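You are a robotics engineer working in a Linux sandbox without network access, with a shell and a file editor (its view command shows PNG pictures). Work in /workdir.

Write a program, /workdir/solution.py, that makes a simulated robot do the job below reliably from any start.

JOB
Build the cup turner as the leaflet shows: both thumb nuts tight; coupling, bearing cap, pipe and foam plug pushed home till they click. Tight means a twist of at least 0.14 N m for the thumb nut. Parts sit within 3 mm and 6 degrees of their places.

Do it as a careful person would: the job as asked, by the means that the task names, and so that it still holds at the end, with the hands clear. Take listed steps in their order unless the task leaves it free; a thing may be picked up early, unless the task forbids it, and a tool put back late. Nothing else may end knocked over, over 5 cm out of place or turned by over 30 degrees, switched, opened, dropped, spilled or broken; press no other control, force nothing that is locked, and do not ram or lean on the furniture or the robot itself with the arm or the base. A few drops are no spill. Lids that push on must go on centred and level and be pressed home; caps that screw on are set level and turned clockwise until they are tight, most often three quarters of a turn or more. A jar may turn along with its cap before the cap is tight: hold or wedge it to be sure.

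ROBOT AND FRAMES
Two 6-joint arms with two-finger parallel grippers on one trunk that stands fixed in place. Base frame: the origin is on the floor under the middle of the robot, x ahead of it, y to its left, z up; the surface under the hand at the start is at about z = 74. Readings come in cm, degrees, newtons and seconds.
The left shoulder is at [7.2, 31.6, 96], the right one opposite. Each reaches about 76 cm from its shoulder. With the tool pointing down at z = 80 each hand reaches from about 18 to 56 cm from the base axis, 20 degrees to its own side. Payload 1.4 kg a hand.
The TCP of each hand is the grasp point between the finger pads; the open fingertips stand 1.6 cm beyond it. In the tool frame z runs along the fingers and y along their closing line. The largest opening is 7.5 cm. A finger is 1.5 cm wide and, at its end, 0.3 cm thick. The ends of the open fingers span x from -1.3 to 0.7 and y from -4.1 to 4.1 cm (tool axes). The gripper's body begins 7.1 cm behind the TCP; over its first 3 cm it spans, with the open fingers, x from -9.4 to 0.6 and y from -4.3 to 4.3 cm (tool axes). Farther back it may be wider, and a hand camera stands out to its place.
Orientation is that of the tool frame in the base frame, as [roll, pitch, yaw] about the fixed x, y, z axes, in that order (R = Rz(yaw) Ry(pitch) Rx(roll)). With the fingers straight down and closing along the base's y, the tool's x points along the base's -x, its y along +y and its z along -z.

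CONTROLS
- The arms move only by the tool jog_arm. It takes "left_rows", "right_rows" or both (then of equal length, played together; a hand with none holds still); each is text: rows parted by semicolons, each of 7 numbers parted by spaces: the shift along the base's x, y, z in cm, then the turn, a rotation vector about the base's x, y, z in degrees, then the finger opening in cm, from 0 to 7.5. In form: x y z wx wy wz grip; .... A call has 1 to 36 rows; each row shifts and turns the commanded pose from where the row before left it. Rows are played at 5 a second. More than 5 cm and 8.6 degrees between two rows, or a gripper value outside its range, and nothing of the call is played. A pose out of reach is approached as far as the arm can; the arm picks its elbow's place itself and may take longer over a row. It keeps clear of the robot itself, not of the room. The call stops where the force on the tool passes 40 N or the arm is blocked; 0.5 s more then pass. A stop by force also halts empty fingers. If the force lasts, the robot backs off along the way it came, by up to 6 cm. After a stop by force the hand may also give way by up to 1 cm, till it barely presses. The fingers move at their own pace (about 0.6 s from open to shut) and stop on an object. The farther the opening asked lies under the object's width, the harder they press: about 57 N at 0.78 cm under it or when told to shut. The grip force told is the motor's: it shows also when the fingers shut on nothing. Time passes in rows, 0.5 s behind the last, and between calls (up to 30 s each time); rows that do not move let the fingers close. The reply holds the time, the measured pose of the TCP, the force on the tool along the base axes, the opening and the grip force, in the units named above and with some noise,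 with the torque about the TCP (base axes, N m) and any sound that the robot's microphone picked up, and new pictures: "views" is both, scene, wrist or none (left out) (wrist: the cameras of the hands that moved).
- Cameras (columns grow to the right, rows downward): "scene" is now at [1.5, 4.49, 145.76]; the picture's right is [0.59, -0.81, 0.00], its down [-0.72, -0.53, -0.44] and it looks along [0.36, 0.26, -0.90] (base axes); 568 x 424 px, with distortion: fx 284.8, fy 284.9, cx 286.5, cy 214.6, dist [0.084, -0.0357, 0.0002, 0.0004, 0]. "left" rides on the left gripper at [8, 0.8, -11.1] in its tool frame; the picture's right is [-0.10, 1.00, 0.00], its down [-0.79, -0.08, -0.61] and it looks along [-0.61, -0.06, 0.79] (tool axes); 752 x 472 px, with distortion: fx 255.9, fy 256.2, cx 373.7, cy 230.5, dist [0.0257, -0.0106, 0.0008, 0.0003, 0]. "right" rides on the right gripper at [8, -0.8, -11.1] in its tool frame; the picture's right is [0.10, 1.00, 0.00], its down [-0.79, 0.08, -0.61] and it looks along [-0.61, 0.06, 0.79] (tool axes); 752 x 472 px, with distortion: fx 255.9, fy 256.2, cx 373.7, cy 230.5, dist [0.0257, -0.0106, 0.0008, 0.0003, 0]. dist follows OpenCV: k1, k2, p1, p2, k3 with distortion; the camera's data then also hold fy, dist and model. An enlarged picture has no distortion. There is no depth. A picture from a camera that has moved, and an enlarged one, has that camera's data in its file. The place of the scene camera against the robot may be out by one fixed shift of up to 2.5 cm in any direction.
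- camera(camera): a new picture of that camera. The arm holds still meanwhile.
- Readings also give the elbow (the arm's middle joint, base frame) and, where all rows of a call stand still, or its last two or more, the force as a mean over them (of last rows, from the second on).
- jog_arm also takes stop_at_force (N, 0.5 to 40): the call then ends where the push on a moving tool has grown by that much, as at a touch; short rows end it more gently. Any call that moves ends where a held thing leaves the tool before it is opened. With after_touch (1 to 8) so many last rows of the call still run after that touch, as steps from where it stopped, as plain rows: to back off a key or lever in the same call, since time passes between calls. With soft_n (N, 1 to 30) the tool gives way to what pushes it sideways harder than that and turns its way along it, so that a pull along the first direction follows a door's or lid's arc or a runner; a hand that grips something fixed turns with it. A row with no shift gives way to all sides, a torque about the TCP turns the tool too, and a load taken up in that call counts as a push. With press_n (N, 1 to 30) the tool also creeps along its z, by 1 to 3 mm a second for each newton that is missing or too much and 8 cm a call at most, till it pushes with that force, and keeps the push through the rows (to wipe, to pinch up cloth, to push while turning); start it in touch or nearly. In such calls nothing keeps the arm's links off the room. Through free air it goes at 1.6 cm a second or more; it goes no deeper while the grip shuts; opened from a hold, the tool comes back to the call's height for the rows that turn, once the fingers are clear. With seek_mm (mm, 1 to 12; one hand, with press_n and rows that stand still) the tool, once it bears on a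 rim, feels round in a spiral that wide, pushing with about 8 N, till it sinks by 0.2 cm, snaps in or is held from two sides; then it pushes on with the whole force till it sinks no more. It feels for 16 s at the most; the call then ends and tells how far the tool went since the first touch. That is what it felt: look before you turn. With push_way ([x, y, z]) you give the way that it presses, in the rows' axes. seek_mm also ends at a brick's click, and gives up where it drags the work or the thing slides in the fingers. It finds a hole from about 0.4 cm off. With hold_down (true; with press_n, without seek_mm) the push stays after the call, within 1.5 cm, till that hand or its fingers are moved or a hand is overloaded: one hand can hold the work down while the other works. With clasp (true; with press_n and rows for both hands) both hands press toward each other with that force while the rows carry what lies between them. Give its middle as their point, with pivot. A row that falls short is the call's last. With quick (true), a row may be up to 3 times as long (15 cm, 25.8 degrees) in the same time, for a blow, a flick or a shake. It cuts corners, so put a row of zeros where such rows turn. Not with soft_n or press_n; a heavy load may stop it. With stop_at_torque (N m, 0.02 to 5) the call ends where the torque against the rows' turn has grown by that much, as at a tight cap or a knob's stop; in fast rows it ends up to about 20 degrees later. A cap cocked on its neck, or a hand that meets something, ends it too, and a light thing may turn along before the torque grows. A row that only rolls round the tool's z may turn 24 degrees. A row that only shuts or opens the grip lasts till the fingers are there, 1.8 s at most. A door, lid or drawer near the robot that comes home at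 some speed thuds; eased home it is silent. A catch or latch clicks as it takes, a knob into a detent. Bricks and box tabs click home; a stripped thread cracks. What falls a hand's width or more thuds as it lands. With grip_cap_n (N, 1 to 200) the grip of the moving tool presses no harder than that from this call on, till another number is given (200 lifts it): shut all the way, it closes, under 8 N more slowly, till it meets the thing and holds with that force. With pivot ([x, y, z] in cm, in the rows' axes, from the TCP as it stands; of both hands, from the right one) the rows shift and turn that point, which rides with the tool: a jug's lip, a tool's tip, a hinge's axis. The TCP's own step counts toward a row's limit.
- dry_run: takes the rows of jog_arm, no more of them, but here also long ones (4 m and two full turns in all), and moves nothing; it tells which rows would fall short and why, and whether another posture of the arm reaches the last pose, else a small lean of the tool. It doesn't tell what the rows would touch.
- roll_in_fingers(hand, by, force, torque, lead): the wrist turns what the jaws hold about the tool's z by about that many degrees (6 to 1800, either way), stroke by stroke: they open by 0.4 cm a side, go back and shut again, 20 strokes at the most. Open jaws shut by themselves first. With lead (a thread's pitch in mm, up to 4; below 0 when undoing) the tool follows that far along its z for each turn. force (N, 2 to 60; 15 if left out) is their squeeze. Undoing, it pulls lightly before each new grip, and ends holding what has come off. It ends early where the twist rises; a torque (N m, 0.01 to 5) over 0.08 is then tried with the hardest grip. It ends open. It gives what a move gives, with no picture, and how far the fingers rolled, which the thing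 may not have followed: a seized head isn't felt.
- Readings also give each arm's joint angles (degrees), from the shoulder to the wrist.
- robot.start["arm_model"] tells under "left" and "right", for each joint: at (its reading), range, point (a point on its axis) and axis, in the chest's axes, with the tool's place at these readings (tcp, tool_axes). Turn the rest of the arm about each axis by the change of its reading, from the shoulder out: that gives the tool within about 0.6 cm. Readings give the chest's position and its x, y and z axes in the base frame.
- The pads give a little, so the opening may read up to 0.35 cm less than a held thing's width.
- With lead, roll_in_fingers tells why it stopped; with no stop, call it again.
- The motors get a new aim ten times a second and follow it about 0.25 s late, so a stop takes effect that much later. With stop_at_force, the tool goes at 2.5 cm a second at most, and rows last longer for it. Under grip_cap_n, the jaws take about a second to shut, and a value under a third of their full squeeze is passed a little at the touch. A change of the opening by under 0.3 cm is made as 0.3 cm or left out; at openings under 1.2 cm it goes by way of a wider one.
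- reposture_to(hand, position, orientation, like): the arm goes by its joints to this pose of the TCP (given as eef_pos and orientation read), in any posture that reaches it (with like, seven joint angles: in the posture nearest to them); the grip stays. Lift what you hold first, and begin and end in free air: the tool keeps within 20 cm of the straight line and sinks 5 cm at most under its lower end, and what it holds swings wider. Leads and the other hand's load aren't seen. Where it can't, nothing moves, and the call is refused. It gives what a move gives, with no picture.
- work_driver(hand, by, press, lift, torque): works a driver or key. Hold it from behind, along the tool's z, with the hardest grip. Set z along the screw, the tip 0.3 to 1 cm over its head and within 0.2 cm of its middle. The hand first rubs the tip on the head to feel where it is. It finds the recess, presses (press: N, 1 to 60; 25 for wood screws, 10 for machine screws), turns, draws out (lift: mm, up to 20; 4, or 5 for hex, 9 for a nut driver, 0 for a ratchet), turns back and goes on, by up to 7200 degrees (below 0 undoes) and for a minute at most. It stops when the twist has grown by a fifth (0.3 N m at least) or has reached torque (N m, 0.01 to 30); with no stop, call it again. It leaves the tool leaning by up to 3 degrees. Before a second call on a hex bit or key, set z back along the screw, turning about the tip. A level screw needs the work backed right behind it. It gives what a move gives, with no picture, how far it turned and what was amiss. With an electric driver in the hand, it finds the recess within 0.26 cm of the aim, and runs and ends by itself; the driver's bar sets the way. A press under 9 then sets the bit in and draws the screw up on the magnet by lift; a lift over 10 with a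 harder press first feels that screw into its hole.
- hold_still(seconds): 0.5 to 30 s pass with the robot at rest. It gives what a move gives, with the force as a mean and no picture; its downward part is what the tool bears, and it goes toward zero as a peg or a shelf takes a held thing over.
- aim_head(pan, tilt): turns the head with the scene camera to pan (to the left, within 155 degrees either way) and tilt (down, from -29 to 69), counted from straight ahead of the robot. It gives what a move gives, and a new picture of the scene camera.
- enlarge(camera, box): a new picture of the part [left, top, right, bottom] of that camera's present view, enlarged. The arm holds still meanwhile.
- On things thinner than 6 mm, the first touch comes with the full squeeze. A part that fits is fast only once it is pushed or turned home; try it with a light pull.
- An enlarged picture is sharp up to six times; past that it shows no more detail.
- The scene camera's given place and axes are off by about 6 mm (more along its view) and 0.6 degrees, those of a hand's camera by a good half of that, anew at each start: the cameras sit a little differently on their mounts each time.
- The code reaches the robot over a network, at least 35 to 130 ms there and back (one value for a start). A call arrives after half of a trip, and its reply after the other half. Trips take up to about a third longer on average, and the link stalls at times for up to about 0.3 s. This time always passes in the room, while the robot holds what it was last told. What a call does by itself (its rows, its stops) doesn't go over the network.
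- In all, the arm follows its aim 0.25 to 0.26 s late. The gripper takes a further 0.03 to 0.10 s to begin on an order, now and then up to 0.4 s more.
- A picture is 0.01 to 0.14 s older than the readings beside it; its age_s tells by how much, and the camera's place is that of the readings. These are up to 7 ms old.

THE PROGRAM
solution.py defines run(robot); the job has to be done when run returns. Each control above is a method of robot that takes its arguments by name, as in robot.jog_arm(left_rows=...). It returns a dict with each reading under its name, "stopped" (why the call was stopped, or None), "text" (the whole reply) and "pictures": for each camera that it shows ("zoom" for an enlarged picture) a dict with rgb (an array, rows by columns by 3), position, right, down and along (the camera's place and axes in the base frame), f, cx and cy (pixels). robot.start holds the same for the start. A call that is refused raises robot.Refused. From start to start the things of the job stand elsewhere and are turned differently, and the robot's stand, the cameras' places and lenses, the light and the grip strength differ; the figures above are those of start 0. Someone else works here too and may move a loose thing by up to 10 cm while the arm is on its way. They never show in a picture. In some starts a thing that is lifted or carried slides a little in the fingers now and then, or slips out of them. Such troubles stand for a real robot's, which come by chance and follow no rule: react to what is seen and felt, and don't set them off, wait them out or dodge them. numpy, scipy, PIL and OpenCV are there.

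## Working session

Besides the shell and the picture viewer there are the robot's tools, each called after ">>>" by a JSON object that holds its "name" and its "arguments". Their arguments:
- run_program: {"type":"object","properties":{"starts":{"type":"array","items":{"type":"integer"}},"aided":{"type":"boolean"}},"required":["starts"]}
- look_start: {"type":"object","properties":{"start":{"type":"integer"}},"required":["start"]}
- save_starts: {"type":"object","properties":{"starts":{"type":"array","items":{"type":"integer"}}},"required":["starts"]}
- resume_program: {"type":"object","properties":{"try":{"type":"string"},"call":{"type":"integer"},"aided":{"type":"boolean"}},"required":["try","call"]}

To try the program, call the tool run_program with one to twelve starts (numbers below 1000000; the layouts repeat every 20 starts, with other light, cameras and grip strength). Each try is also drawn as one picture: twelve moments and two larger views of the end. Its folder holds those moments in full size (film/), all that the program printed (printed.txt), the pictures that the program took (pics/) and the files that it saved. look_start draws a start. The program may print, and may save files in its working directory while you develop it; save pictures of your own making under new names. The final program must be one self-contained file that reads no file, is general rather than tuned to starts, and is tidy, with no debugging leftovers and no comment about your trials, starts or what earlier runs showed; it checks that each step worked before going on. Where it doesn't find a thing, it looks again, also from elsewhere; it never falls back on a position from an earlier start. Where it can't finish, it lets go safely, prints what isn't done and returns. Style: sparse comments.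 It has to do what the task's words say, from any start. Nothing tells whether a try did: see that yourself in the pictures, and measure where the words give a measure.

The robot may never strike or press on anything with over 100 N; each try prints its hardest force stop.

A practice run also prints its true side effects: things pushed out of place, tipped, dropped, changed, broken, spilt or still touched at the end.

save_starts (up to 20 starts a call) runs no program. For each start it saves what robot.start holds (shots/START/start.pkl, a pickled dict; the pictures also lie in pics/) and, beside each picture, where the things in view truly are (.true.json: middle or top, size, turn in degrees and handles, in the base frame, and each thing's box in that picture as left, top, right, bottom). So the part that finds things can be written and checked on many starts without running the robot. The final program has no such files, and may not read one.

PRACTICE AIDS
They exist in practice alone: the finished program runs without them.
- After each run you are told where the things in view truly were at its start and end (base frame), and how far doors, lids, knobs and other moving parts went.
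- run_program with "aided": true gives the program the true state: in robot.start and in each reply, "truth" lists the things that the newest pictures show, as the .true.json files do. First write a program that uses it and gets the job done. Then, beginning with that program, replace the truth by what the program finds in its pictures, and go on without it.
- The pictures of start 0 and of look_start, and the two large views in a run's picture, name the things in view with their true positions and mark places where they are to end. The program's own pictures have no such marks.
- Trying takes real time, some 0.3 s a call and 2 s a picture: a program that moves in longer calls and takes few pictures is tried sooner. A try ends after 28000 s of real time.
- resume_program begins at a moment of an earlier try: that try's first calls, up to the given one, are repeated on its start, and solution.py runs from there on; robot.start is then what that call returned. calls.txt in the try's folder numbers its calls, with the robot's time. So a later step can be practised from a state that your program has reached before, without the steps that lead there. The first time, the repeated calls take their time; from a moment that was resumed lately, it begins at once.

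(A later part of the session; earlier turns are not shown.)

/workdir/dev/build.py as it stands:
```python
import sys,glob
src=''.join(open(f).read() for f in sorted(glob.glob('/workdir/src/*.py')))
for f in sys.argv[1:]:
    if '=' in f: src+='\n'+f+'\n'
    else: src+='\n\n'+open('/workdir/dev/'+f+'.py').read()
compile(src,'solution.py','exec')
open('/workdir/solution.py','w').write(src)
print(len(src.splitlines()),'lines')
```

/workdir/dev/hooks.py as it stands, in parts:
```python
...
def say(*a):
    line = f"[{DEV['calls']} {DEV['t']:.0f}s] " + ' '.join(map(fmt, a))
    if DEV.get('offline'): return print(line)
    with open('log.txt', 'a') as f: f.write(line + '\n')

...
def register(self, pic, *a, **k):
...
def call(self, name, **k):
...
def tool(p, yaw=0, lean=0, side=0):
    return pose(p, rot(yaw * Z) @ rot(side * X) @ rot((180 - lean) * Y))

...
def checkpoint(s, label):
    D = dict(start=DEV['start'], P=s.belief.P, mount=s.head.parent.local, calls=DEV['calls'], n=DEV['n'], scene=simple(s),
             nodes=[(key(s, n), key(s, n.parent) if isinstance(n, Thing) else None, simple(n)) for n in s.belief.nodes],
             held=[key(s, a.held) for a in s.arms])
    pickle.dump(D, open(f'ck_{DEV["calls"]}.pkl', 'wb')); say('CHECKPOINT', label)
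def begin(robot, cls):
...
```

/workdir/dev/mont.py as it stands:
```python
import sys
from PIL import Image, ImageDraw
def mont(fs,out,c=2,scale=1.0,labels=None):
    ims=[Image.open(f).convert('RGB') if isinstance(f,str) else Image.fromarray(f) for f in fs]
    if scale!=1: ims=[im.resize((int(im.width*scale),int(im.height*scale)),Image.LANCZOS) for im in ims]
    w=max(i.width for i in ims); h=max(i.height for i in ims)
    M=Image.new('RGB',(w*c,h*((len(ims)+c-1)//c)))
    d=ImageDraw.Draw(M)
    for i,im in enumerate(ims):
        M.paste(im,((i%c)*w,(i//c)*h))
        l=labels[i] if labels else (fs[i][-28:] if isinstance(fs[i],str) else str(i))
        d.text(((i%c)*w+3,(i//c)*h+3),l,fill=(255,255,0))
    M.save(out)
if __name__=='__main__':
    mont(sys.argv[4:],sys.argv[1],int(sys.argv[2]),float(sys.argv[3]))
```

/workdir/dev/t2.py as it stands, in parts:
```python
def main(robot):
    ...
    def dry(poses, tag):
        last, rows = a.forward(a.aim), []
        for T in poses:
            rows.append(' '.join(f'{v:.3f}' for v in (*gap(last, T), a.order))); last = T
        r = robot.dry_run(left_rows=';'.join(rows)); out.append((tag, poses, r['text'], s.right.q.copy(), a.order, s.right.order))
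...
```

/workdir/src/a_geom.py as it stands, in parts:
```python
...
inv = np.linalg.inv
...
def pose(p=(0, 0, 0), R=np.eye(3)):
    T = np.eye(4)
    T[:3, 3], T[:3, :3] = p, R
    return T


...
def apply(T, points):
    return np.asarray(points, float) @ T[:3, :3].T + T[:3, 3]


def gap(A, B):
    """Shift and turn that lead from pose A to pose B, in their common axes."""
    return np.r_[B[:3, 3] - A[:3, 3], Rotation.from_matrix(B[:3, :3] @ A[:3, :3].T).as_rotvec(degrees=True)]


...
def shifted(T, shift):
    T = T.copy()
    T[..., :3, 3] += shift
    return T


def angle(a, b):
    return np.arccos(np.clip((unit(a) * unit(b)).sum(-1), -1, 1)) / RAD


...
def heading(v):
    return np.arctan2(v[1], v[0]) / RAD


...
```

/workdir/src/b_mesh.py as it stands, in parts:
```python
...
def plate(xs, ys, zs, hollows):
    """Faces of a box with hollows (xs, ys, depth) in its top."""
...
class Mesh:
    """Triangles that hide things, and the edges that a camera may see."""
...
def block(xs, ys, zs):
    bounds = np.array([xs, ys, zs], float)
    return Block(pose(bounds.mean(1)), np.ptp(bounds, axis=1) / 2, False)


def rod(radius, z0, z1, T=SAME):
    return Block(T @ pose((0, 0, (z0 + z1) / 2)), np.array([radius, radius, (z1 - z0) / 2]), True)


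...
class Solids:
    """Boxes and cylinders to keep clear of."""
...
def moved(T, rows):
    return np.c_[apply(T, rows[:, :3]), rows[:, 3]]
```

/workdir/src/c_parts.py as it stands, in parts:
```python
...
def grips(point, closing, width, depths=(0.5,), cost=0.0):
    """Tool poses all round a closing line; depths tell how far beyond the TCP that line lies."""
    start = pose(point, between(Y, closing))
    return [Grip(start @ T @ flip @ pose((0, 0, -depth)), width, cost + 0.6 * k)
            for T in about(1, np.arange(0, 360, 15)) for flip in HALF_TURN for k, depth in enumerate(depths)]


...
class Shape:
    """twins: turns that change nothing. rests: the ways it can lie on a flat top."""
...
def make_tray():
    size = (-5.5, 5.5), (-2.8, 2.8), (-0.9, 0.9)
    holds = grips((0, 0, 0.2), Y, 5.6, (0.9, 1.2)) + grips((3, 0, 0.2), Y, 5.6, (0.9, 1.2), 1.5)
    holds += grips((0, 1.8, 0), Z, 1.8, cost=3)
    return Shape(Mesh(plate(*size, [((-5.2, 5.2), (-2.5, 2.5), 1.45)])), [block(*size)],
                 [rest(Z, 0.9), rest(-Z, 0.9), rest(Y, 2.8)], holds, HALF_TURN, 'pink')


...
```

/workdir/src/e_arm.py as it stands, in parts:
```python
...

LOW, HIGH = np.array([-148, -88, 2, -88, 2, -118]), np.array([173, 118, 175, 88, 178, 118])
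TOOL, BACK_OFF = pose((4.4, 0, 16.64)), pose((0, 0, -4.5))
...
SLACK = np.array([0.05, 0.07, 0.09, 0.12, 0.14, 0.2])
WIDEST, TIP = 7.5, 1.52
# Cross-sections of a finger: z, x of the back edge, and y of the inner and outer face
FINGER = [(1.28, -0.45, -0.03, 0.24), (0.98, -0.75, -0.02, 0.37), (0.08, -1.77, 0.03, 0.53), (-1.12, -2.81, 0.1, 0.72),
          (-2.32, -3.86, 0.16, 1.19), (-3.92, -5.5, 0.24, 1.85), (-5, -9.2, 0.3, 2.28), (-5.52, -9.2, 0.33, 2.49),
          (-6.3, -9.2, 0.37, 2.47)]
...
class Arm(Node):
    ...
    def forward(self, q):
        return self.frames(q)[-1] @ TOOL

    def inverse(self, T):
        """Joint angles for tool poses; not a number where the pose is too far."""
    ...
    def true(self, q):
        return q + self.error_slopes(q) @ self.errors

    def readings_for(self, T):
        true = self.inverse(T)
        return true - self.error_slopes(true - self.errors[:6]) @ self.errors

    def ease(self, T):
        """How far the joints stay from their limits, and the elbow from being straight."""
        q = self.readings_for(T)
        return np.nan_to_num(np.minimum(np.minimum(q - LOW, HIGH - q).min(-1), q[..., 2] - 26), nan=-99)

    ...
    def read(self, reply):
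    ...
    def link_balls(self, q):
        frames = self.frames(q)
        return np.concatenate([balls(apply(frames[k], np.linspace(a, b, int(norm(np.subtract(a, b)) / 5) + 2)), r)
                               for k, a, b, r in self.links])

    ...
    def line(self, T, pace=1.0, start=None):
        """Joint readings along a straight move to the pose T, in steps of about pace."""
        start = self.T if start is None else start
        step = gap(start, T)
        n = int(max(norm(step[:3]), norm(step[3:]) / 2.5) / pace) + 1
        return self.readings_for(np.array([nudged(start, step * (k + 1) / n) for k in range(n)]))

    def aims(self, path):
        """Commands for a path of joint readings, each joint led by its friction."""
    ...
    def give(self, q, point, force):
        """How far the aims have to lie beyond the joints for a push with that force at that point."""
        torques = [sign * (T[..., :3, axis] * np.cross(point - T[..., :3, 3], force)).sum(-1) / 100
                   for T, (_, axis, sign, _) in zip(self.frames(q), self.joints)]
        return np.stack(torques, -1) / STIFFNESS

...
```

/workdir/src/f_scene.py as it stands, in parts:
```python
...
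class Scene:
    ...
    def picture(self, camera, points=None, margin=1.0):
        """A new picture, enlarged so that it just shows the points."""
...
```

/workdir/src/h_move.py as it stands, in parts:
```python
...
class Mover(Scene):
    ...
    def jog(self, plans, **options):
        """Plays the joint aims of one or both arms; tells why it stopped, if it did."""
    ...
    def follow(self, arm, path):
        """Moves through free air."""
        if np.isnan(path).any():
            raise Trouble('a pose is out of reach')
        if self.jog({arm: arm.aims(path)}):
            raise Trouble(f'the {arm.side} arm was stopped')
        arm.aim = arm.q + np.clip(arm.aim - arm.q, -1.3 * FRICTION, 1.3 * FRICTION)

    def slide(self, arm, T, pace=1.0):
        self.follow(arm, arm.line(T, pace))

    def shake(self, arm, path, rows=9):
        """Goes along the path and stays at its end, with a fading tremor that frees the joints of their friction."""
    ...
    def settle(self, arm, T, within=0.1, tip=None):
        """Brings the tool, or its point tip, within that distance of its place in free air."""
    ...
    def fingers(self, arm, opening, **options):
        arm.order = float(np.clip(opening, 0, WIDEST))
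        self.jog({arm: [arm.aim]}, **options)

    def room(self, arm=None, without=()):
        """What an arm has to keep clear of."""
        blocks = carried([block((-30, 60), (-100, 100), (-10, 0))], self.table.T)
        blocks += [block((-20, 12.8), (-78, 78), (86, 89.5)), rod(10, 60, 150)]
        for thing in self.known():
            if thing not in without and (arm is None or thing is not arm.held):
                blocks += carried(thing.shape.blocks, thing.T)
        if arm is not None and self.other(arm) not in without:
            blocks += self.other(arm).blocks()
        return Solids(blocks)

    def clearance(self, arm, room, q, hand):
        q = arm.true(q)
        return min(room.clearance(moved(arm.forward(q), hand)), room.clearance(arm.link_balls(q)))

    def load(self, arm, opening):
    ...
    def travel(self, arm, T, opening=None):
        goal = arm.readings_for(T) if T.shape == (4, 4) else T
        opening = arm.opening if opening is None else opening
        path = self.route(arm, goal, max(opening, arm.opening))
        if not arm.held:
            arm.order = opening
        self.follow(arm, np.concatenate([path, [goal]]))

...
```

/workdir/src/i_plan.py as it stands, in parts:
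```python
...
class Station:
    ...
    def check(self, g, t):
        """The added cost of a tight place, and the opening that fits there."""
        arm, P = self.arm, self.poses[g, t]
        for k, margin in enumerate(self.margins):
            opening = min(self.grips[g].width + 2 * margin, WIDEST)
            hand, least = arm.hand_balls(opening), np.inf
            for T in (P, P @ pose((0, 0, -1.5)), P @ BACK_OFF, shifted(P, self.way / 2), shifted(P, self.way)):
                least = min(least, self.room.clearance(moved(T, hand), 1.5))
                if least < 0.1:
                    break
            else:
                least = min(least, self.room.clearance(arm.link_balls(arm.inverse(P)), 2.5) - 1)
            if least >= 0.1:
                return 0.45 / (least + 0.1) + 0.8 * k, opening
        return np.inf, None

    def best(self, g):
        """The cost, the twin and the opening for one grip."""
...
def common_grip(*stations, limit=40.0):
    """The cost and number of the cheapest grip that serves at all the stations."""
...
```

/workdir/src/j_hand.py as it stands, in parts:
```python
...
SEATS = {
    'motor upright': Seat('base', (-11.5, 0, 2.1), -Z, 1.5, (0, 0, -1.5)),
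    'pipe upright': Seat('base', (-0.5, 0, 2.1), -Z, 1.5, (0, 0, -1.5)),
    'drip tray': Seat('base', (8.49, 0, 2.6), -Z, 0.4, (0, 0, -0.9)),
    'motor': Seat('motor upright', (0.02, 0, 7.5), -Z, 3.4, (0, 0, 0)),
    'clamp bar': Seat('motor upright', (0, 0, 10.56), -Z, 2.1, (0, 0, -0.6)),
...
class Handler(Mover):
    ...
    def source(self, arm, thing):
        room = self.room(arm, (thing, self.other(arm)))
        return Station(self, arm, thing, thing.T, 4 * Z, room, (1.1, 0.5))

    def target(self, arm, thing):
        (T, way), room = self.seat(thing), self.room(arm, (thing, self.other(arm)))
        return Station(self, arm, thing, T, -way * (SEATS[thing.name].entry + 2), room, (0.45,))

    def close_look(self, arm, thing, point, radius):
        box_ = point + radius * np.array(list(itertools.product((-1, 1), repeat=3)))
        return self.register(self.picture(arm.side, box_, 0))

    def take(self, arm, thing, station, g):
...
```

```bash
cd /workdir; python - <<'E'
p='src/e_arm.py'; s=open(p).read()
s=s.replace("WIDEST, TIP = 7.5, 1.52\n","""WIDEST, TIP = 7.5, 1.52
TRUNK = Solids([block((-20, 16.8), (-43.7, 43.7), (78.4, 86.6)), rod(7, 60, 150)]
               + [rod(6.6, 80, 107, pose((6, y, 0))) for y in (-30, 30)])
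""")
s=s.replace("173, 118, 175, 88","173, 118, 165, 88")
open(p,'w').write(s)
p='src/h_move.py'; s=open(p).read()
s=s.replace("        blocks += [block((-20, 12.8), (-78, 78), (86, 89.5)), rod(10, 60, 150)]\n","")
s=s.replace("""        q = arm.true(q)
        return min(room.clearance(moved(arm.forward(q), hand)), room.clearance(arm.link_balls(q)))
""","""        true = arm.true(q)
        return min(room.clearance(moved(arm.forward(true), hand)), room.clearance(arm.link_balls(true)),
                   TRUNK.clearance(moved(arm.forward(q), hand)) + 0.7)
""")
open(p,'w').write(s)
p='src/i_plan.py'; s=open(p).read()
s=s.replace("""        arm, P = self.arm, self.poses[g, t]
""","""        arm, P = self.arm, self.poses[g, t]
        poses = np.array([P, P @ pose((0, 0, -1.5)), P @ BACK_OFF, shifted(P, self.way / 2), shifted(P, self.way)])
""")
s=s.replace("            for T in (P, P @ pose((0, 0, -1.5)), P @ BACK_OFF, shifted(P, self.way / 2), shifted(P, self.way)):\n","            for T in poses:\n")
s=s.replace("""                least = min(least, self.room.clearance(arm.link_balls(arm.inverse(P)), 2.5) - 1)
""","""                least = min(least, self.room.clearance(arm.link_balls(arm.inverse(P)), 2.5) - 1,
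                            *(TRUNK.clearance(moved(T, hand)) for T in arm.forward(arm.readings_for(poses[::2]))))
""")
open(p,'w').write(s)
E
cat > dev/lg.sh <<'E'
#!/bin/bash
# usage: lg.sh [run dir prefix] ; shows the log with picture lines cut short
d=$(ls -d /workdir/runs/${1:-}* | tail -1); echo $d
awk -v W=${2:-150} '/ pic[0-9]+ /{ if (W>0) print substr($0,1,W); next } { print substr($0,1,330) }' $d/log.txt
E
chmod +x dev/lg.sh; python dev/build.py hooks t3 "RESUME=('013_start0',44)"
```

```text
1474 lines
```

>>> {"name": "resume_program", "arguments": {"try": "013_start0", "call": 44}}

```text
start 0: the program ran to its end; ended at 98 s after 0 calls; force stops 0; side effects: none; picture: runs/016_start0/film.png
truly, at the start (base frame, cm): turner base middle [32.5, 30.0, 75.0], turned -90.0 degrees; motor upright middle [37.2, 70.3, 81.0], turned -89.0 degrees; pipe upright middle [37.4, 63.3, 80.0], turned -89.0 degrees; drip tray middle [19.7, 11.2, 76.7], turned 67.0 degrees; geared motor middle [37.6, 55.2, 79.0], turned 97.0 degrees; clamp bar middle [45.1, 72.1, 76.4], turned -4.0 degrees; bearing bush middle [31.6, -8.9, 77.6], turned -95.0 degrees; thumb nut middle [31.1, 59.6, 76.4], turned 131.0 degrees; thumb nut middle [29.8, 47.2, 74.6], turned 6.0 degrees; shaft coupling middle [31.8, -1.8, 77.1], turned 89.0 degrees; bearing cap middle [19.9, 66.8, 76.4], turned 180.0 degrees; banded pipe middle [39.8, -0.5, 76.8], turned -95.0 degrees; green foam plug middle [31.9, 6.4, 78.6], turned -91.0 degrees; motor parts board middle [31.4, 62.2, 75.4], turned -89.0 degrees; pipe parts board middle [30.3, -0.3, 75.0], turned -91.0 degrees; purple t-shirt middle [35.1, -39.0, 76.8], its own corners (two of the hem, then the upper outer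 ends) [[33.3, -45.3, 74.2], [42.0, -42.4, 74.2], [44.7, -39.4, 74.1], [26.9, -43.4, 74.1]], the middle of its top edge [37.2, -29.0, 74.2], 20% lying open
truly, at the end (base frame, cm): turner base middle [32.4, 30.0, 75.0], turned -90.0 degrees; motor upright middle [32.4, 41.5, 81.3], turned -90.0 degrees; pipe upright middle [32.4, 30.5, 80.3], turned -90.0 degrees; drip tray middle [19.7, 11.2, 76.7], turned 67.0 degrees; geared motor middle [37.6, 55.2, 79.0], turned 93.0 degrees; clamp bar middle [45.1, 72.1, 76.4], turned -4.0 degrees; bearing bush middle [31.6, -8.9, 77.6], turned -95.0 degrees; thumb nut middle [31.1, 59.6, 76.4], turned 131.0 degrees; thumb nut middle [29.8, 47.2, 74.6], turned 6.0 degrees; shaft coupling middle [31.8, -1.8, 77.1], turned 89.0 degrees; banded pipe middle [39.8, -0.5, 76.8], turned -95.0 degrees; green foam plug middle [31.9, 6.4, 78.6], turned -91.0 degrees; cup turner leaflet middle [64.1, 27.6, 87.3], turned -89.0 degrees; pipe parts board middle [30.3, -0.3, 75.0], turned -91.0 degrees; motor parts board middle [31.4, 62.2, 75.4], turned -89.0 degrees; purple t-shirt middle [35.1, -39.0, 76.8], its own corners (two of the hem, then the upper outer ends) [[33.3, -45.3, 74.2], [42.0, -42.4, 74.2], [44.7, -39.4, 74.1], [26.9, -43.4, 74.1]], the middle of its top edge [37.2, -29.0, 74.2], 20% lying open
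  _, t, opening = station.best(g)
                    ~~~~~~~~~~~~^^^
  File "solution.py", line 1197, in best
    if self.rough[g, t] + 0.3 >= found[0]:
       ^^^^^^^^^^^^^^^^^^^^^^^^^^^^^^^^^^
ValueError: The truth value of an array with more than one element is ambiguous. Use a.any() or a.all()

done 54s real, cpu 3
```

```bash
cd /workdir; dev/lg.sh
```

```text
/workdir/runs/016_start0
[44 0s] resumed [ 0.02 -0.    0.   -0.    0.01  0.02]
[44 0s] resumed [ 0.03 -0.03 -0.03  0.06  0.01  0.03]
[44 0s] drip tray plan (inf inf) False
[44 0s] Traceback (most recent call last):
  File "solution.py", line 1453, in run
    main(robot)
    ~~~~^^^^^^^
  File "solution.py", line 1470, in main
    arm, twin, opening = s.fit(t)
                         ~~~~~^^^
  File "solution.py", line 1338, in fit
    self.take(arm, thing, source, g)
    ~~~~~~~~~^^^^^^^^^^^^^^^^^^^^^^^
  File "solution.py", line 1271, in take
    _, t, opening = station.best(g)
                    ~~~~~~~~~~~~^^^
  File "solution.py", line 1197, in best
    if self.rough[g, t] + 0.3 >= found[0]:
       ^^^^^^^^^^^^^^^^^^^^^^^^^^^^^^^^^^
ValueError: The truth value of an array with more than one element is ambiguous. Use a.any() or a.all()
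```

```bash
cd /workdir; python - <<'E'
p='src/c_parts.py'; s=open(p).read()
s=s.replace("""    holds += grips((0, 1.8, 0), Z, 1.8, cost=3)
    return Shape(Mesh(plate(*size, [((-5.2, 5.2), (-2.5, 2.5), 1.45)])), [block(*size)],
""","""    holds += grips((0, 1.8, 0), Z, 1.8, cost=4) + grips((5.35, 0, 0.45), X, 0.3, (0.95,), 4)
    holds += grips((0, 2.65, 0.45), Y, 0.3, (0.95,), 2.5) + grips((2.5, 2.65, 0.45), Y, 0.3, (0.95,), 3.5)
    holds += grips((-2.5, 2.65, 0.45), Y, 0.3, (0.95,), 3.5)
    blocks = [block(*size[:2], (-0.9, -0.55))]
    for s in (-1, 1):
        blocks += [block((s * 5.2, s * 5.5), *size[1:]), block(size[0], (s * 2.5, s * 2.8), size[2])]
    return Shape(Mesh(plate(*size, [((-5.2, 5.2), (-2.5, 2.5), 1.45)])), blocks,
""")
open(p,'w').write(s)
E
python dev/build.py hooks t3 "RESUME=('013_start0',44)"
```

```text
1479 lines
```

>>> {"name": "resume_program", "arguments": {"try": "013_start0", "call": 44}}

```text
start 0: the program ran to its end; ended at 235 s after 67 calls; force stops 0; side effects: none; picture: runs/017_start0/film.png
truly, at the start (base frame, cm): turner base middle [32.5, 30.0, 75.0], turned -90.0 degrees; motor upright middle [37.2, 70.3, 81.0], turned -89.0 degrees; pipe upright middle [37.4, 63.3, 80.0], turned -89.0 degrees; drip tray middle [19.7, 11.2, 76.7], turned 67.0 degrees; geared motor middle [37.6, 55.2, 79.0], turned 97.0 degrees; clamp bar middle [45.1, 72.1, 76.4], turned -4.0 degrees; bearing bush middle [31.6, -8.9, 77.6], turned -95.0 degrees; thumb nut middle [31.1, 59.6, 76.4], turned 131.0 degrees; thumb nut middle [29.8, 47.2, 74.6], turned 6.0 degrees; shaft coupling middle [31.8, -1.8, 77.1], turned 89.0 degrees; bearing cap middle [19.9, 66.8, 76.4], turned 180.0 degrees; banded pipe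 middle [39.8, -0.5, 76.8], turned -95.0 degrees; green foam plug middle [31.9, 6.4, 78.6], turned -91.0 degrees; motor parts board middle [31.4, 62.2, 75.4], turned -89.0 degrees; pipe parts board middle [30.3, -0.3, 75.0], turned -91.0 degrees; purple t-shirt middle [35.1, -39.0, 76.8], its own corners (two of the hem, then the upper outer ends) [[33.3, -45.3, 74.2], [42.0, -42.4, 74.2], [44.7, -39.4, 74.1], [26.9, -43.4, 74.1]], the middle of its top edge [37.2, -29.0, 74.2], 20% lying open
truly, at the end (base frame, cm): turner base middle [32.4, 30.0, 75.0], turned -90.0 degrees; motor upright middle [32.4, 41.5, 81.3], turned -90.0 degrees; pipe upright middle [32.4, 30.5, 80.3], turned -90.0 degrees; drip tray middle [32.5, 21.6, 76.6], turned -90.0 degrees; geared motor middle [32.4, 40.7, 83.6], turned -95.0 degrees; clamp bar middle [32.4, 41.5, 86.6], turned -90.0 degrees; bearing bush middle [31.6, -8.9, 77.6], turned -178.0 degrees; thumb nut middle [31.1, 59.6, 76.4], turned 131.0 degrees; thumb nut middle [29.8, 47.2, 74.6], turned 6.0 degrees; shaft coupling middle [31.8, -1.8, 77.1], turned 90.0 degrees; bearing cap middle [19.9, 66.8, 76.4], turned -178.0 degrees; banded pipe middle [39.8, -0.5, 76.8], turned -178.0 degrees; green foam plug middle [31.9, 6.4, 78.6], turned -92.0 degrees; motor parts board middle [31.4, 62.2, 75.4], turned -89.0 degrees; purple t-shirt middle [35.1, -39.0, 76.8], its own corners (two of the hem, then the upper outer ends) [[33.3, -45.3, 74.2], [42.0, -42.4, 74.2], [44.7, -39.4, 74.1], [26.9, -43.4, 74.1]], the middle of its top edge [37.2, -29.0, 74.2], 20% lying open; cup turner leaflet middle [64.1, 27.6, 87.3], turned -89.0 degrees
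done 92s real, cpu 15
```

```bash
cd /workdir; dev/lg.sh
```

```text
/workdir/runs/017_start0
[44 0s] resumed [-0.    0.    0.05 -0.05 -0.   -0.  ]
[44 0s] resumed [ 0.1  -0.03 -0.01  0.04  0.04  0.09]
[44 0s] drip tray plan (5.44 inf) ([-0.25  2.65  1.37] [-0.11 -0.24 -0.96] [-0.    0.26 -0.97] (1.51 1 2.50) (1.43 1 1.20))
[46 107s]   pic14 left x1.0 0.3s base:0.54/50(0.60) PB:0.77/98(0.74) tray:0.54/230(0.45) foam:0.55/80(0.60) L:0.63/124 coup:0.47/71(0.74) pipe:0.46/11
[48 109s]   pic15 left x1.8 0.3s base:0.47/22(0.27) PB:0.73/59(0.30) tray:0.56/436(0.22) foam:0.61/63(0.25) L:0.65/221
[55 125s]   pic16 left x1.0 0.4s base:0.71/130(0.52) PB:0.77/63(0.50) PU:0.59/37(0.48) tray:0.57/228(0.10)
[57 127s]   pic17 left x3.5 0.2s base:0.64/211(0.06) tray:0.75/359(0.03)
[61 138s] before (0.77 [ 0.12 -0.03 -0.  ])
[62 140s] after (0.25 [ 0.38 -0.15 -0.  ]) [-0.5 -0.1  4. ]
[64 141s]   pic18 left x3.6 1.1s tray:0.67/357(0.01) base:0.64/135(0.07)
[65 145s] before (0.75 [ 0.01  0.01 -0.  ])
[66 148s] after (-0.03 [ 0.08 -0.23  0.  ]) [-0.9 -1.2  2.9]
[70 151s]   pic19 left x1.0 0.5s base:0.70/177(0.25) PB:0.74/72(0.27) PU:0.58/24(0.23) tray:0.64/226(0.15) L:0.53/125
[70 151s] drip tray sits [-0.06  0.04  0.08 -0.2   0.26  0.05]
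[70 151s] CHECKPOINT drip tray
[70 151s] motor plan (1.65 inf) ([-0.02 -0.16  2.08] [ 0.25  0.   -0.97] [ 0.25 -0.01 -0.97] (0.77 0 4.56) (0.88 0 3.26))
[72 158s]   pic20 left x1.0 0.5s base:0.58/103(0.26) MB:0.76/281(0.28) MU:0.70/155(0.24) PU:0.83/25(0.25) motor:0.35/87(0.27) bar:0.73/74(0.34) n1:0.5
[74 160s]   pic21 left x3.0 0.2s MB:0.76/188(0.06) motor:0.43/288(0.09) L:0.62/200
[80 171s]   pic22 left x1.0 0.7s base:0.73/197(0.12) MB:0.81/180(0.15) PB:0.73/140(0.12) MU:0.63/113(0.13) PU:0.64/147(0.12) tray:0.67/123(0.14) motor
[82 173s]   pic23 left x3.0 0.4s base:0.62/90(0.10) MB:0.55/218(0.09) MU:0.47/131(0.09) PU:0.76/57(0.10) motor:0.56/298(0.06) L:0.68/182
[86 184s] before (3.77 [ 0.04 -0.   -0.  ])
[87 189s] after (-0.07 [-0.07  0.04  0.  ]) [0.7 0.2 2.4]
[91 194s]   pic24 left x1.0 1.1s base:0.77/233(0.08) MB:0.78/178(0.14) PB:0.85/137(0.10) MU:0.68/135(0.09) PU:0.68/144(0.08) tray:0.66/119(0.08) motor
[91 194s] motor sits [-0.08 -0.04  0.02 -0.05 -1.47  0.5 ]
[91 194s] CHECKPOINT motor
[91 194s] clamp bar plan (7.58 inf) ([-0.    3.4   1.21] [ 0.03  0.49 -0.87] [ 0.49 -0.01 -0.87] (2.48 1 4.00) (2.00 1 2.70))
[93 200s]   pic25 left x1.0 0.2s MB:0.46/154(0.12) bar:0.63/49(0.32) L:0.67/129
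[95 201s]   pic26 left x3.3 0.2s MB:0.53/82(0.09) bar:0.58/171(0.17) L:0.62/265
[101 216s]   pic27 left x1.0 0.6s base:0.78/111(0.26) MB:0.84/220(0.20) PB:0.85/145(0.39) MU:0.52/96(0.22) PU:0.66/133(0.26) tray:0.61/115(0.28) motor
[103 218s]   pic28 left x3.7 0.3s MB:0.74/90(0.13) MU:0.56/61(0.08) PU:0.87/38(0.06) bar:0.66/162(0.05) L:0.63/271 motor:0.34/134(0.16)
[106 226s] before (2.45 [ 0.06 -0.03 -0.  ])
[107 230s] after (-0.10 [-0.12  0.04  0.  ]) [-1.7 -1.5  2.7]
[111 234s]   pic29 left x1.0 0.6s base:0.70/207(0.11) MB:0.83/191(0.16) PB:0.83/132(0.08) MU:0.61/61(0.12) PU:0.66/121(0.11) tray:0.60/110(0.10) motor
[111 234s] clamp bar sits [-0.09 -0.05 -0.04 -0.1  -0.11 -0.64]
[111 234s] CHECKPOINT clamp bar
```

```bash
cd /workdir; python dev/mont.py /tmp/m1.png 2 0.8 runs/017_start0/v02{3,4,8,9}.jpg
cat > dev/t3.py <<'E'
def main(robot):
    s = begin(robot, Handler)
    t = s.things['first nut']; arm = s.left
    stations = s.source(arm, t), s.target(arm, t)
    for st in stations: st.rough[angle(st.poses[..., :3, 2], -Z) > 5] = np.inf
    cost, g = common_grip(*stations); source, target = stations
    s.take(arm, t, source, g)
    checkpoint(s, 'taken')
    twin = t.shape.twins[target.best(g)[1]] @ inv(t.shape.twins[source.best(g)[1]])
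    seat = SEATS[t.name]
    def place(short):
        T, way = s.seat(t)
        return shifted(T @ twin, -way * short) @ inv(t.local)
    def off():
        T, way = s.seat(t)
        miss = apply(t.T, seat.tip) - apply(T @ twin, seat.tip)
        return -miss @ way, miss - way * (miss @ way)
    s.travel(arm, place(3)); s.register(s.picture('left'))
    s.slide(arm, place(1.4), 0.6); s.close_look(arm, t, apply(t.T, seat.tip), 2.5)
    s.settle(arm, place(1.2), 0.08); say(off())
    path = arm.line(place(0.4), 0.2); s.shake(arm, path, 5); say(off(), arm.force, arm.q)
    s.close_look(arm, t, apply(t.T, seat.tip), 2.5); say(off())
    checkpoint(s, 'set')
    for k in range(3):
        r = s.call('roll_in_fingers', hand='left', by=360, force=15, torque=0.2, lead=1.0)
        say(off(), arm.force, r['left_moment'], arm.q, arm.opening)
        say([x for x in r.get('truth', []) if 'nut' in x['name']])
        s.picture('left', apply(t.T, 2.5 * np.array([(1, 1, 1), (-1, -1, -1), (1, -1, 0), (-1, 1, 0)])))
E
python dev/build.py hooks t3 "RESUME=('017_start0',111)"; tail -3 runs/017_start0/calls.txt | cut -c1-150
```

```text
1495 lines
109 232.7 s jog_arm
110 234.5 s jog_arm
111 234.5 s camera
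```

View /tmp/m1.png

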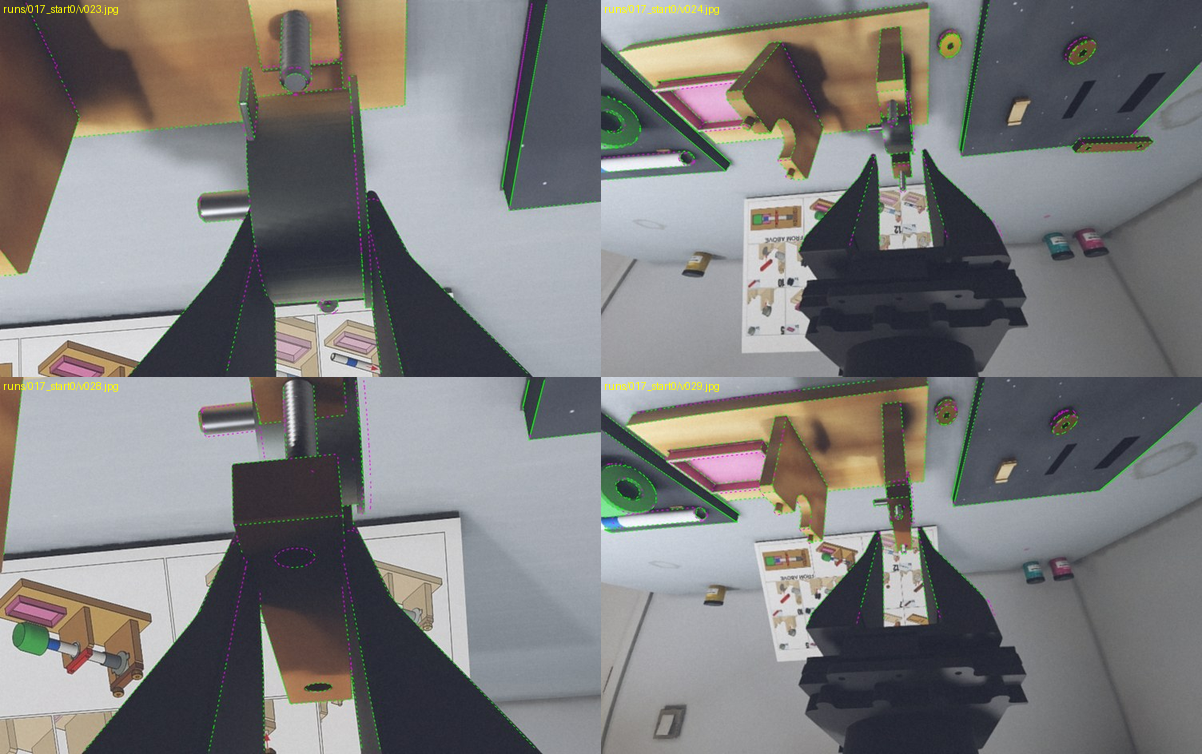

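>>> {"name": "resume_program", "arguments": {"try": "017_start0", "call": 111, "aided": true}}

```text
start 0: the program ran to its end; ended at 413 s after 24 calls; force stops 0; side effects: ct bar is still touched; picture: runs/018_start0/film.png
truly, at the start (base frame, cm): turner base middle [32.5, 30.0, 75.0], turned -90.0 degrees; motor upright middle [37.2, 70.3, 81.0], turned -89.0 degrees; pipe upright middle [37.4, 63.3, 80.0], turned -89.0 degrees; drip tray middle [19.7, 11.2, 76.7], turned 67.0 degrees; geared motor middle [37.6, 55.2, 79.0], turned 97.0 degrees; clamp bar middle [45.1, 72.1, 76.4], turned -4.0 degrees; bearing bush middle [31.6, -8.9, 77.6], turned -95.0 degrees; thumb nut middle [31.1, 59.6, 76.4], turned 131.0 degrees; thumb nut middle [29.8, 47.2, 74.6], turned 6.0 degrees; shaft coupling middle [31.8, -1.8, 77.1], turned 89.0 degrees; bearing cap middle [19.9, 66.8, 76.4], turned 180.0 degrees; banded pipe middle [39.8, -0.5, 76.8], turned -95.0 degrees; green foam plug middle [31.9, 6.4, 78.6], turned -91.0 degrees; motor parts board middle [31.4, 62.2, 75.4], turned -89.0 degrees; pipe parts board middle [30.3, -0.3, 75.0], turned -91.0 degrees; purple t-shirt middle [35.1, -39.0, 76.8], its own corners (two of the hem, then the upper outer ends) [[33.3, -45.3, 74.2], [42.0, -42.4, 74.2], [44.7, -39.4, 74.1], [26.9, -43.4, 74.1]], the middle of its top edge [37.2, -29.0, 74.2], 20% lying open
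truly, at the end (base frame, cm): turner base middle [32.5, 30.1, 75.0], turned -90.0 degrees; motor upright middle [32.3, 41.9, 81.4], turned -90.0 degrees; pipe upright middle [32.4, 30.6, 80.3], turned -90.0 degrees; drip tray middle [32.6, 21.6, 76.6], turned -90.0 degrees; geared motor middle [32.3, 41.2, 83.7], turned -87.0 degrees; clamp bar middle [32.2, 42.2, 86.7], turned -89.0 degrees; bearing bush middle [31.6, -8.9, 77.6], turned -178.0 degrees; thumb nut middle [36.0, 42.3, 88.4], turned -97.0 degrees; thumb nut middle [29.8, 47.2, 74.6], turned 6.0 degrees; shaft coupling middle [31.8, -1.8, 77.1], turned 90.0 degrees; bearing cap middle [19.9, 66.8, 76.4], turned -178.0 degrees; banded pipe middle [39.8, -0.5, 76.8], turned -178.0 degrees; green foam plug middle [31.9, 6.4, 78.6], turned -92.0 degrees; motor parts board middle [31.4, 62.2, 75.4], turned -89.0 degrees; cup turner leaflet middle [64.1, 27.6, 87.3], turned -89.0 degrees; purple t-shirt middle [35.1, -39.0, 76.8], its own corners (two of the hem, then the upper outer ends) [[33.3, -45.3, 74.2], [42.0, -42.4, 74.2], [44.7, -39.4, 74.1], [26.9, -43.4, 74.1]], the middle of its top edge [37.2, -29.0, 74.2], 20% lying open
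done 202s real, cpu 5
```

```bash
cd /workdir; cut -c1-600 runs/018_start0/log.txt; ls runs/018_start0/pics | tail -8
```

```text
[111 0s] resumed [-0.02 -0.01  0.03 -0.01 -0.01 -0.02]
[111 0s] resumed [ 0.    0.01 -0.03  0.02  0.    0.  ]
[113 241s]   pic30 left x1.0 0.5s base:0.65/92(0.40) MB:0.77/181(0.45) PB:0.83/46(0.56) MU:0.47/76(0.36) PU:0.68/69(0.38) motor:0.40/27(0.28) bar:0.58/45(0.24) n1:0.41/44(0.46) n2:0.55/32(0.37) bush:0.56/31(0.64) pipe:0.54/21(0.63) foam:0.54/23(0.50) L:0.44/129
[115 243s]   pic31 left x4.7 0.4s L:0.53/240 n1:0.38/229(0.08)
[119 250s] CHECKPOINT taken
[121 254s]   pic32 left x1.0 0.3s base:0.69/135(0.17) MB:0.85/166(0.19) PB:0.85/125(0.15) MU:0.42/27(0.17) PU:0.67/136(0.17) tray:0.67/140(0.17) motor:0.53/68(0.16) bar:0.69/73(0.19) n1:0.50/48(0.06) n2:0.76/38(0.17) pipe:0.67/56(0.15) foam:0.62/66(0.14) L:0.70/119
[123 256s]   pic33 left x3.8 0.4s base:0.75/85(0.11) MB:0.46/167(0.12) PU:0.52/16(0.10) motor:0.27/46(0.08) bar:0.76/87(0.08) n1:0.40/193(0.12) L:0.69/266
[127 266s] (1.24 [-0.1  -0.07  0.  ])
[128 269s] (0.63 [ 0.04  0.08 -0.  ]) [-2.1 -0.9 -0.1] [-19.28  24.51  93.9   63.53  88.99 -15.67]
[129 269s]   pic34 left x3.8 0.3s base:0.66/80(0.20) MB:0.43/169(0.22) bar:0.69/94(0.13) n1:0.33/191(0.03) L:0.66/273 motor:0.27/37(0.15)
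[129 269s] (0.67 [ 0.16  0.03 -0.  ])
[129 269s] CHECKPOINT set
[130 335s]     roll_in_fingers fingers rolled: 220.0 | strokes: 3
[130 335s] (-0.01 [ 0.64 -0.18 -0.01]) [0.8 0.9 1. ] (0.01 0.06 0.02) [-13.29  17.58 104.98  59.89  89.36 -84.51] 7.46
[130 335s] ({'name': 'thumb nut', 'centre': [36.0, 41.5, 88.4], 'size': [2.1, 2.1, 1.3], 'yaw': -48.0, 'tilt': 0, 'foot_top_z': [87.7, 89.0]} {'name': 'thumb nut', 'centre': [29.8, 47.2, 74.6], 'size': [2.1, 2.1, 1.3], 'yaw': 6.0, 'tilt': 0, 'foot_top_z': [74.0, 75.3]})
[132 387s]     roll_in_fingers fingers rolled: 0.0 | strokes: 0 | stopped: the grip shut on nothing
[132 387s] (-0.41 [ 0.18 -0.27 -0.  ]) [-1.6  0.  -0.4] (-0.05 -0.07 0.02) [-26.1   23.95  96.91  62.4   89.93  48.65] 2.46
[132 387s] ({'name': 'thumb nut', 'centre': [36.2, 41.5, 88.4], 'size': [2.1, 2.1, 1.3], 'yaw': -50.0, 'tilt': 1, 'foot_top_z': [87.7, 89.1]} {'name': 'thumb nut', 'centre': [29.8, 47.2, 74.6], 'size': [2.1, 2.1, 1.3], 'yaw': 6.0, 'tilt': 0, 'foot_top_z': [74.0, 75.3]})
[134 412s]     roll_in_fingers fingers rolled: 101.0 | strokes: 3 | stopped: the grip shut on nothing
[134 412s] (-1.13 [ 1.75 -0.47 -0.02]) [ 0.6 -0.5 -0.1] (-0.02 0.00 -0.03) [-14.85  24.39  97.89  58.8   87.74 -49.09] 0.00
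[134 412s] ({'name': 'thumb nut', 'centre': [36.0, 42.3, 88.4], 'size': [2.1, 2.1, 1.3], 'yaw': -97.0, 'tilt': 3, 'foot_top_z': [87.7, 89.1]} {'name': 'thumb nut', 'centre': [29.8, 47.2, 74.6], 'size': [2.1, 2.1, 1.3], 'yaw': 6.0, 'tilt': 0, 'foot_top_z': [74.0, 75.3]})
160_zoom.json
160_zoom.png
163_zoom.json
163_zoom.png
166_zoom.json
166_zoom.png
169_zoom.json
169_zoom.png
```

```bash
cd /workdir; cat > dev/t3.py <<'E'
def main(robot):
    s = begin(robot, Handler)
    t = s.things['first nut']; arm = s.left
    def tr():
        r = s.call('hold_still', seconds=0.6)
        x = [x for x in r.get('truth', []) if 'nut' in x['name'] and x['centre'][2] > 80]
        return x and (x[0]['centre'], x[0]['yaw'], x[0]['tilt']), 'F', arm.force, 'M', np.array(r['left_moment']), 'q6', arm.q[5], 'lead', arm.aim - arm.q, 'open', arm.opening, r['left_grasp_force']
    s.picture('left')
    say(tr())
    grip = inv(t.local); z = [t.T[2, 3]]
    def at(deg, dz=0):
        P = s.seat(t)[0][:3, 3].copy(); P[2] = z[0] + dz
        return tool(P + 1.37 * Z, deg)
    def arc(a, b, dz=0, step=7.5): return arm.readings_for(np.array([at(d, dz) for d in np.linspace(a, b, int(abs(a - b) / step) + 2)[1:]]))
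    now = heading(-arm.T[:3, 0]); say('yaw', now, 'grip', grip[:3, 3], [(d, arm.ease(at(d))) for d in range(-150, 151, 30)])
    s.fingers(arm, 0, grip_cap_n=12)
    for k in range(7):
        path = arc(now, -70, -0.05)
        s.jog({arm: arm.aims(path + arm.give(path, t.T[:3, 3], -2.5 * Z))}); now = -70
        say('stroke', k, gap(at(now), arm.T), tr())
        z[0] = arm.T[2, 3] - 1.37 if k == 0 else z[0]
        s.jog({arm: [arm.q]}); s.fingers(arm, 3.8)
        s.follow(arm, arc(now, 110, 0.1)); now = 110
        s.settle(arm, at(now), 0.15)
        s.fingers(arm, 0)
        say('regrip', gap(at(now), arm.T), tr())
    s.close_look(arm, t, apply(t.T, (0, 0, -0.6)), 2.5)
E
python dev/build.py hooks t3 "RESUME=('018_start0',129)"
```

```text
1494 lines
```

>>> {"name": "resume_program", "arguments": {"try": "018_start0", "call": 129, "aided": true}}

```text
start 0: the program ran to its end; ended at 401 s after 57 calls; force stops 0; side effects: ct nut is still touched; picture: runs/019_start0/film.png
truly, at the start (base frame, cm): turner base middle [32.5, 30.0, 75.0], turned -90.0 degrees; motor upright middle [37.2, 70.3, 81.0], turned -89.0 degrees; pipe upright middle [37.4, 63.3, 80.0], turned -89.0 degrees; drip tray middle [19.7, 11.2, 76.7], turned 67.0 degrees; geared motor middle [37.6, 55.2, 79.0], turned 97.0 degrees; clamp bar middle [45.1, 72.1, 76.4], turned -4.0 degrees; bearing bush middle [31.6, -8.9, 77.6], turned -95.0 degrees; thumb nut middle [31.1, 59.6, 76.4], turned 131.0 degrees; thumb nut middle [29.8, 47.2, 74.6], turned 6.0 degrees; shaft coupling middle [31.8, -1.8, 77.1], turned 89.0 degrees; bearing cap middle [19.9, 66.8, 76.4], turned 180.0 degrees; banded pipe middle [39.8, -0.5, 76.8], turned -95.0 degrees; green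 foam plug middle [31.9, 6.4, 78.6], turned -91.0 degrees; motor parts board middle [31.4, 62.2, 75.4], turned -89.0 degrees; pipe parts board middle [30.3, -0.3, 75.0], turned -91.0 degrees; purple t-shirt middle [35.1, -39.0, 76.8], its own corners (two of the hem, then the upper outer ends) [[33.3, -45.3, 74.2], [42.0, -42.4, 74.2], [44.7, -39.4, 74.1], [26.9, -43.4, 74.1]], the middle of its top edge [37.2, -29.0, 74.2], 20% lying open
truly, at the end (base frame, cm): turner base middle [32.4, 30.0, 75.0], turned -90.0 degrees; motor upright middle [32.4, 41.5, 81.4], turned -90.0 degrees; pipe upright middle [32.4, 30.5, 80.3], turned -90.0 degrees; drip tray middle [32.5, 21.6, 76.6], turned -90.0 degrees; geared motor middle [32.4, 40.7, 83.6], turned -147.0 degrees; clamp bar middle [32.3, 41.5, 86.6], turned -90.0 degrees; bearing bush middle [31.6, -8.9, 77.6], turned -178.0 degrees; thumb nut middle [36.1, 41.5, 88.1], turned 112.0 degrees; thumb nut middle [29.8, 47.2, 74.6], turned 6.0 degrees; shaft coupling middle [31.8, -1.8, 77.1], turned 90.0 degrees; banded pipe middle [39.8, -0.5, 76.8], turned -178.0 degrees; green foam plug middle [31.9, 6.4, 78.6], turned -92.0 degrees; motor parts board middle [31.4, 62.2, 75.4], turned -89.0 degrees; cup turner leaflet middle [64.1, 27.6, 87.3], turned -89.0 degrees; purple t-shirt middle [35.1, -39.0, 76.8], its own corners (two of the hem, then the upper outer ends) [[33.3, -45.3, 74.2], [42.0, -42.4, 74.2], [44.7, -39.4, 74.1], [26.9, -43.4, 74.1]], the middle of its top edge [37.2, -29.0, 74.2], 20% lying open; pipe parts board middle [30.3, -0.3, 75.0], turned -91.0 degrees
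done 131s real, cpu 3
```

```bash
cd /workdir; dev/lg.sh
```

```text
/workdir/runs/019_start0
[129 0s] resumed [ 0.04  0.03 -0.04  0.01 -0.    0.04]
[129 0s] resumed [0. 0. 0. 0. 0. 0.]
[131 272s] (((36.30 41.50 88.50) 165.00 1) F [-0.5  0.1 -0.4] M [-0.02 -0.07  0.03] q6 -15.61 lead [-0.05  0.31  0.16 -0.12 -0.16  0.1 ] open 2.08 57.20)
[131 272s] yaw -0.53 grip [0.01 0.02 1.1 ] ((-150 -48.99) (-120 -14.87) (-90 17.30) (-60 29.46) (-30 28.13) (0 27.16) (30 26.96) (60 27.65) (90 28.89) (120 24.25) (150 -6.95))
[134 277s] stroke 0 [-0.   -0.05 -0.36 -0.8   0.14  0.03] (((36.00 41.30 88.40) 97.00 1) F [2.  0.8 0.6] M [0.01 0.11 0.07] q6 -80.83 lead [ 0.56 -0.64  0.81 -0.38 -0.15 -0.04] open 2.12 13.80)
[140 290s] regrip [0.02 0.02 0.   0.17 0.18 0.25] (((36.00 41.50 88.40) 97.00 0) F [-0.2 -0.5 -0.1] M [-0.03  0.04  0.  ] q6 84.11 lead [-0.01 -0.02  0.04 -0.04 -0.06 -0.08] open 2.15 8.20)
[142 296s] stroke 1 [-0.   -0.14 -0.2  -0.53 -0.2   0.45] (((36.00 41.40 88.40) -78.00 0) F [0.6 0.6 2. ] M [-0.02  0.02  0.04] q6 -80.22 lead [ 0.32 -0.2   0.49 -0.18 -0.43 -0.73] open 2.14 7.40)
[147 307s] regrip [-0.01  0.13  0.07  0.21  0.31  0.14] (((36.00 41.40 88.40) -78.00 0) F [ 2.5 -0.2  0. ] M [-0.01  0.05  0.02] q6 83.86 lead [-0.14 -1.02  0.58 -0.71  0.11  0.25] open 2.10 15.10)
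[149 314s] stroke 2 [ 0.01 -0.18 -0.1  -0.5  -0.28  0.06] (((36.00 41.30 88.30) 108.00 1) F [1.4 1.6 2.3] M [-0.05 -0.01  0.01] q6 -80.54 lead [ 0.23 -0.14  0.65 -0.5  -0.33 -0.42] open 2.09 13.60)
[154 324s] regrip [-0.01  0.07  0.06  0.29  0.13 -0.05] (((36.00 41.50 88.30) 109.00 0) F [ 2.6  0.  -1.4] M [-0.02  0.09  0.01] q6 83.76 lead [-0.28 -0.83  0.23 -0.51  0.13  0.19] open 2.08 15.80)
[156 331s] stroke 3 [-0.02 -0.25 -0.07 -0.54 -0.42  0.46] (((36.00 41.30 88.30) -70.00 1) F [2.3 2.4 3.2] M [-0.06  0.07  0.01] q6 -80.06 lead [ 0.16  0.09  0.43 -0.28 -0.36 -0.9 ] open 2.08 15.50)
[161 341s] regrip [-0.05  0.1   0.05  0.31  0.35  0.24] (((36.00 41.50 88.30) -70.00 0) F [2.1 0.2 0.5] M [-0.07  0.07 -0.02] q6 84.02 lead [-0.27 -0.88  0.34 -0.49  0.01  0.09] open 2.06 15.80)
[163 348s] stroke 4 [-0.   -0.15 -0.12 -0.67 -0.14  0.35] (((36.00 41.40 88.20) 111.00 0) F [1.9 1.7 2.2] M [-0.06  0.09  0.06] q6 -80.35 lead [ 0.34 -0.26  0.73 -0.55 -0.31 -0.61] open 2.06 16.60)
[168 358s] regrip [-0.02  0.16  0.09  0.39  0.16  0.55] (((36.00 41.50 88.20) 111.00 0) F [1.8 1.4 0.6] M [-0.01  0.05  0.01] q6 84.26 lead [-0.14 -0.77  0.31 -0.56  0.03 -0.15] open 2.06 15.60)
[170 365s] stroke 5 [ 0.01 -0.15 -0.09 -0.63 -0.46  0.66] (((36.00 41.40 88.20) -68.00 0) F [1.7 0.3 3.3] M [-0.06  0.06  0.03] q6 -80.17 lead [ 0.37 -0.03  0.55 -0.27 -0.27 -0.79] open 2.06 15.40)
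[177 381s] regrip [ 0.01 -0.01 -0.1  -0.02  0.1   0.15] (((36.00 41.50 88.20) -68.00 0) F [ 0.   0.4 -0.4] M [-0.04  0.01  0.  ] q6 83.95 lead [-0.04 -0.08 -0.01  0.04 -0.02 -0.12] open 2.09 11.90)
[179 388s] stroke 6 [-0.03 -0.17 -0.23 -0.95  0.27  0.43] (((36.00 41.30 88.10) 112.00 1) F [2.4 0.1 1.9] M [-0.05 -0.01  0.05] q6 -80.60 lead [ 0.36 -0.71  1.07 -0.94 -0.21 -0.35] open 2.09 12.40)
[185 401s] regrip [ 0.03  0.03  0.11  0.24 -0.01  0.26] (((36.10 41.50 88.10) 112.00 0) F [-0.3 -1.1 -1.2] M [ 0.03 -0.07  0.  ] q6 84.10 lead [ 0.01  0.03  0.04 -0.11 -0.06 -0.13] open 2.08 15.90)
[186 401s]   pic35 left x3.5 0.6s MB:0.73/130(0.20) n1:0.13/176(0.00) L:0.55/269 base:0.68/84(0.17) MU:0.60/162(0.15) motor:0.21/206(0.11) bar:0.48/24
```

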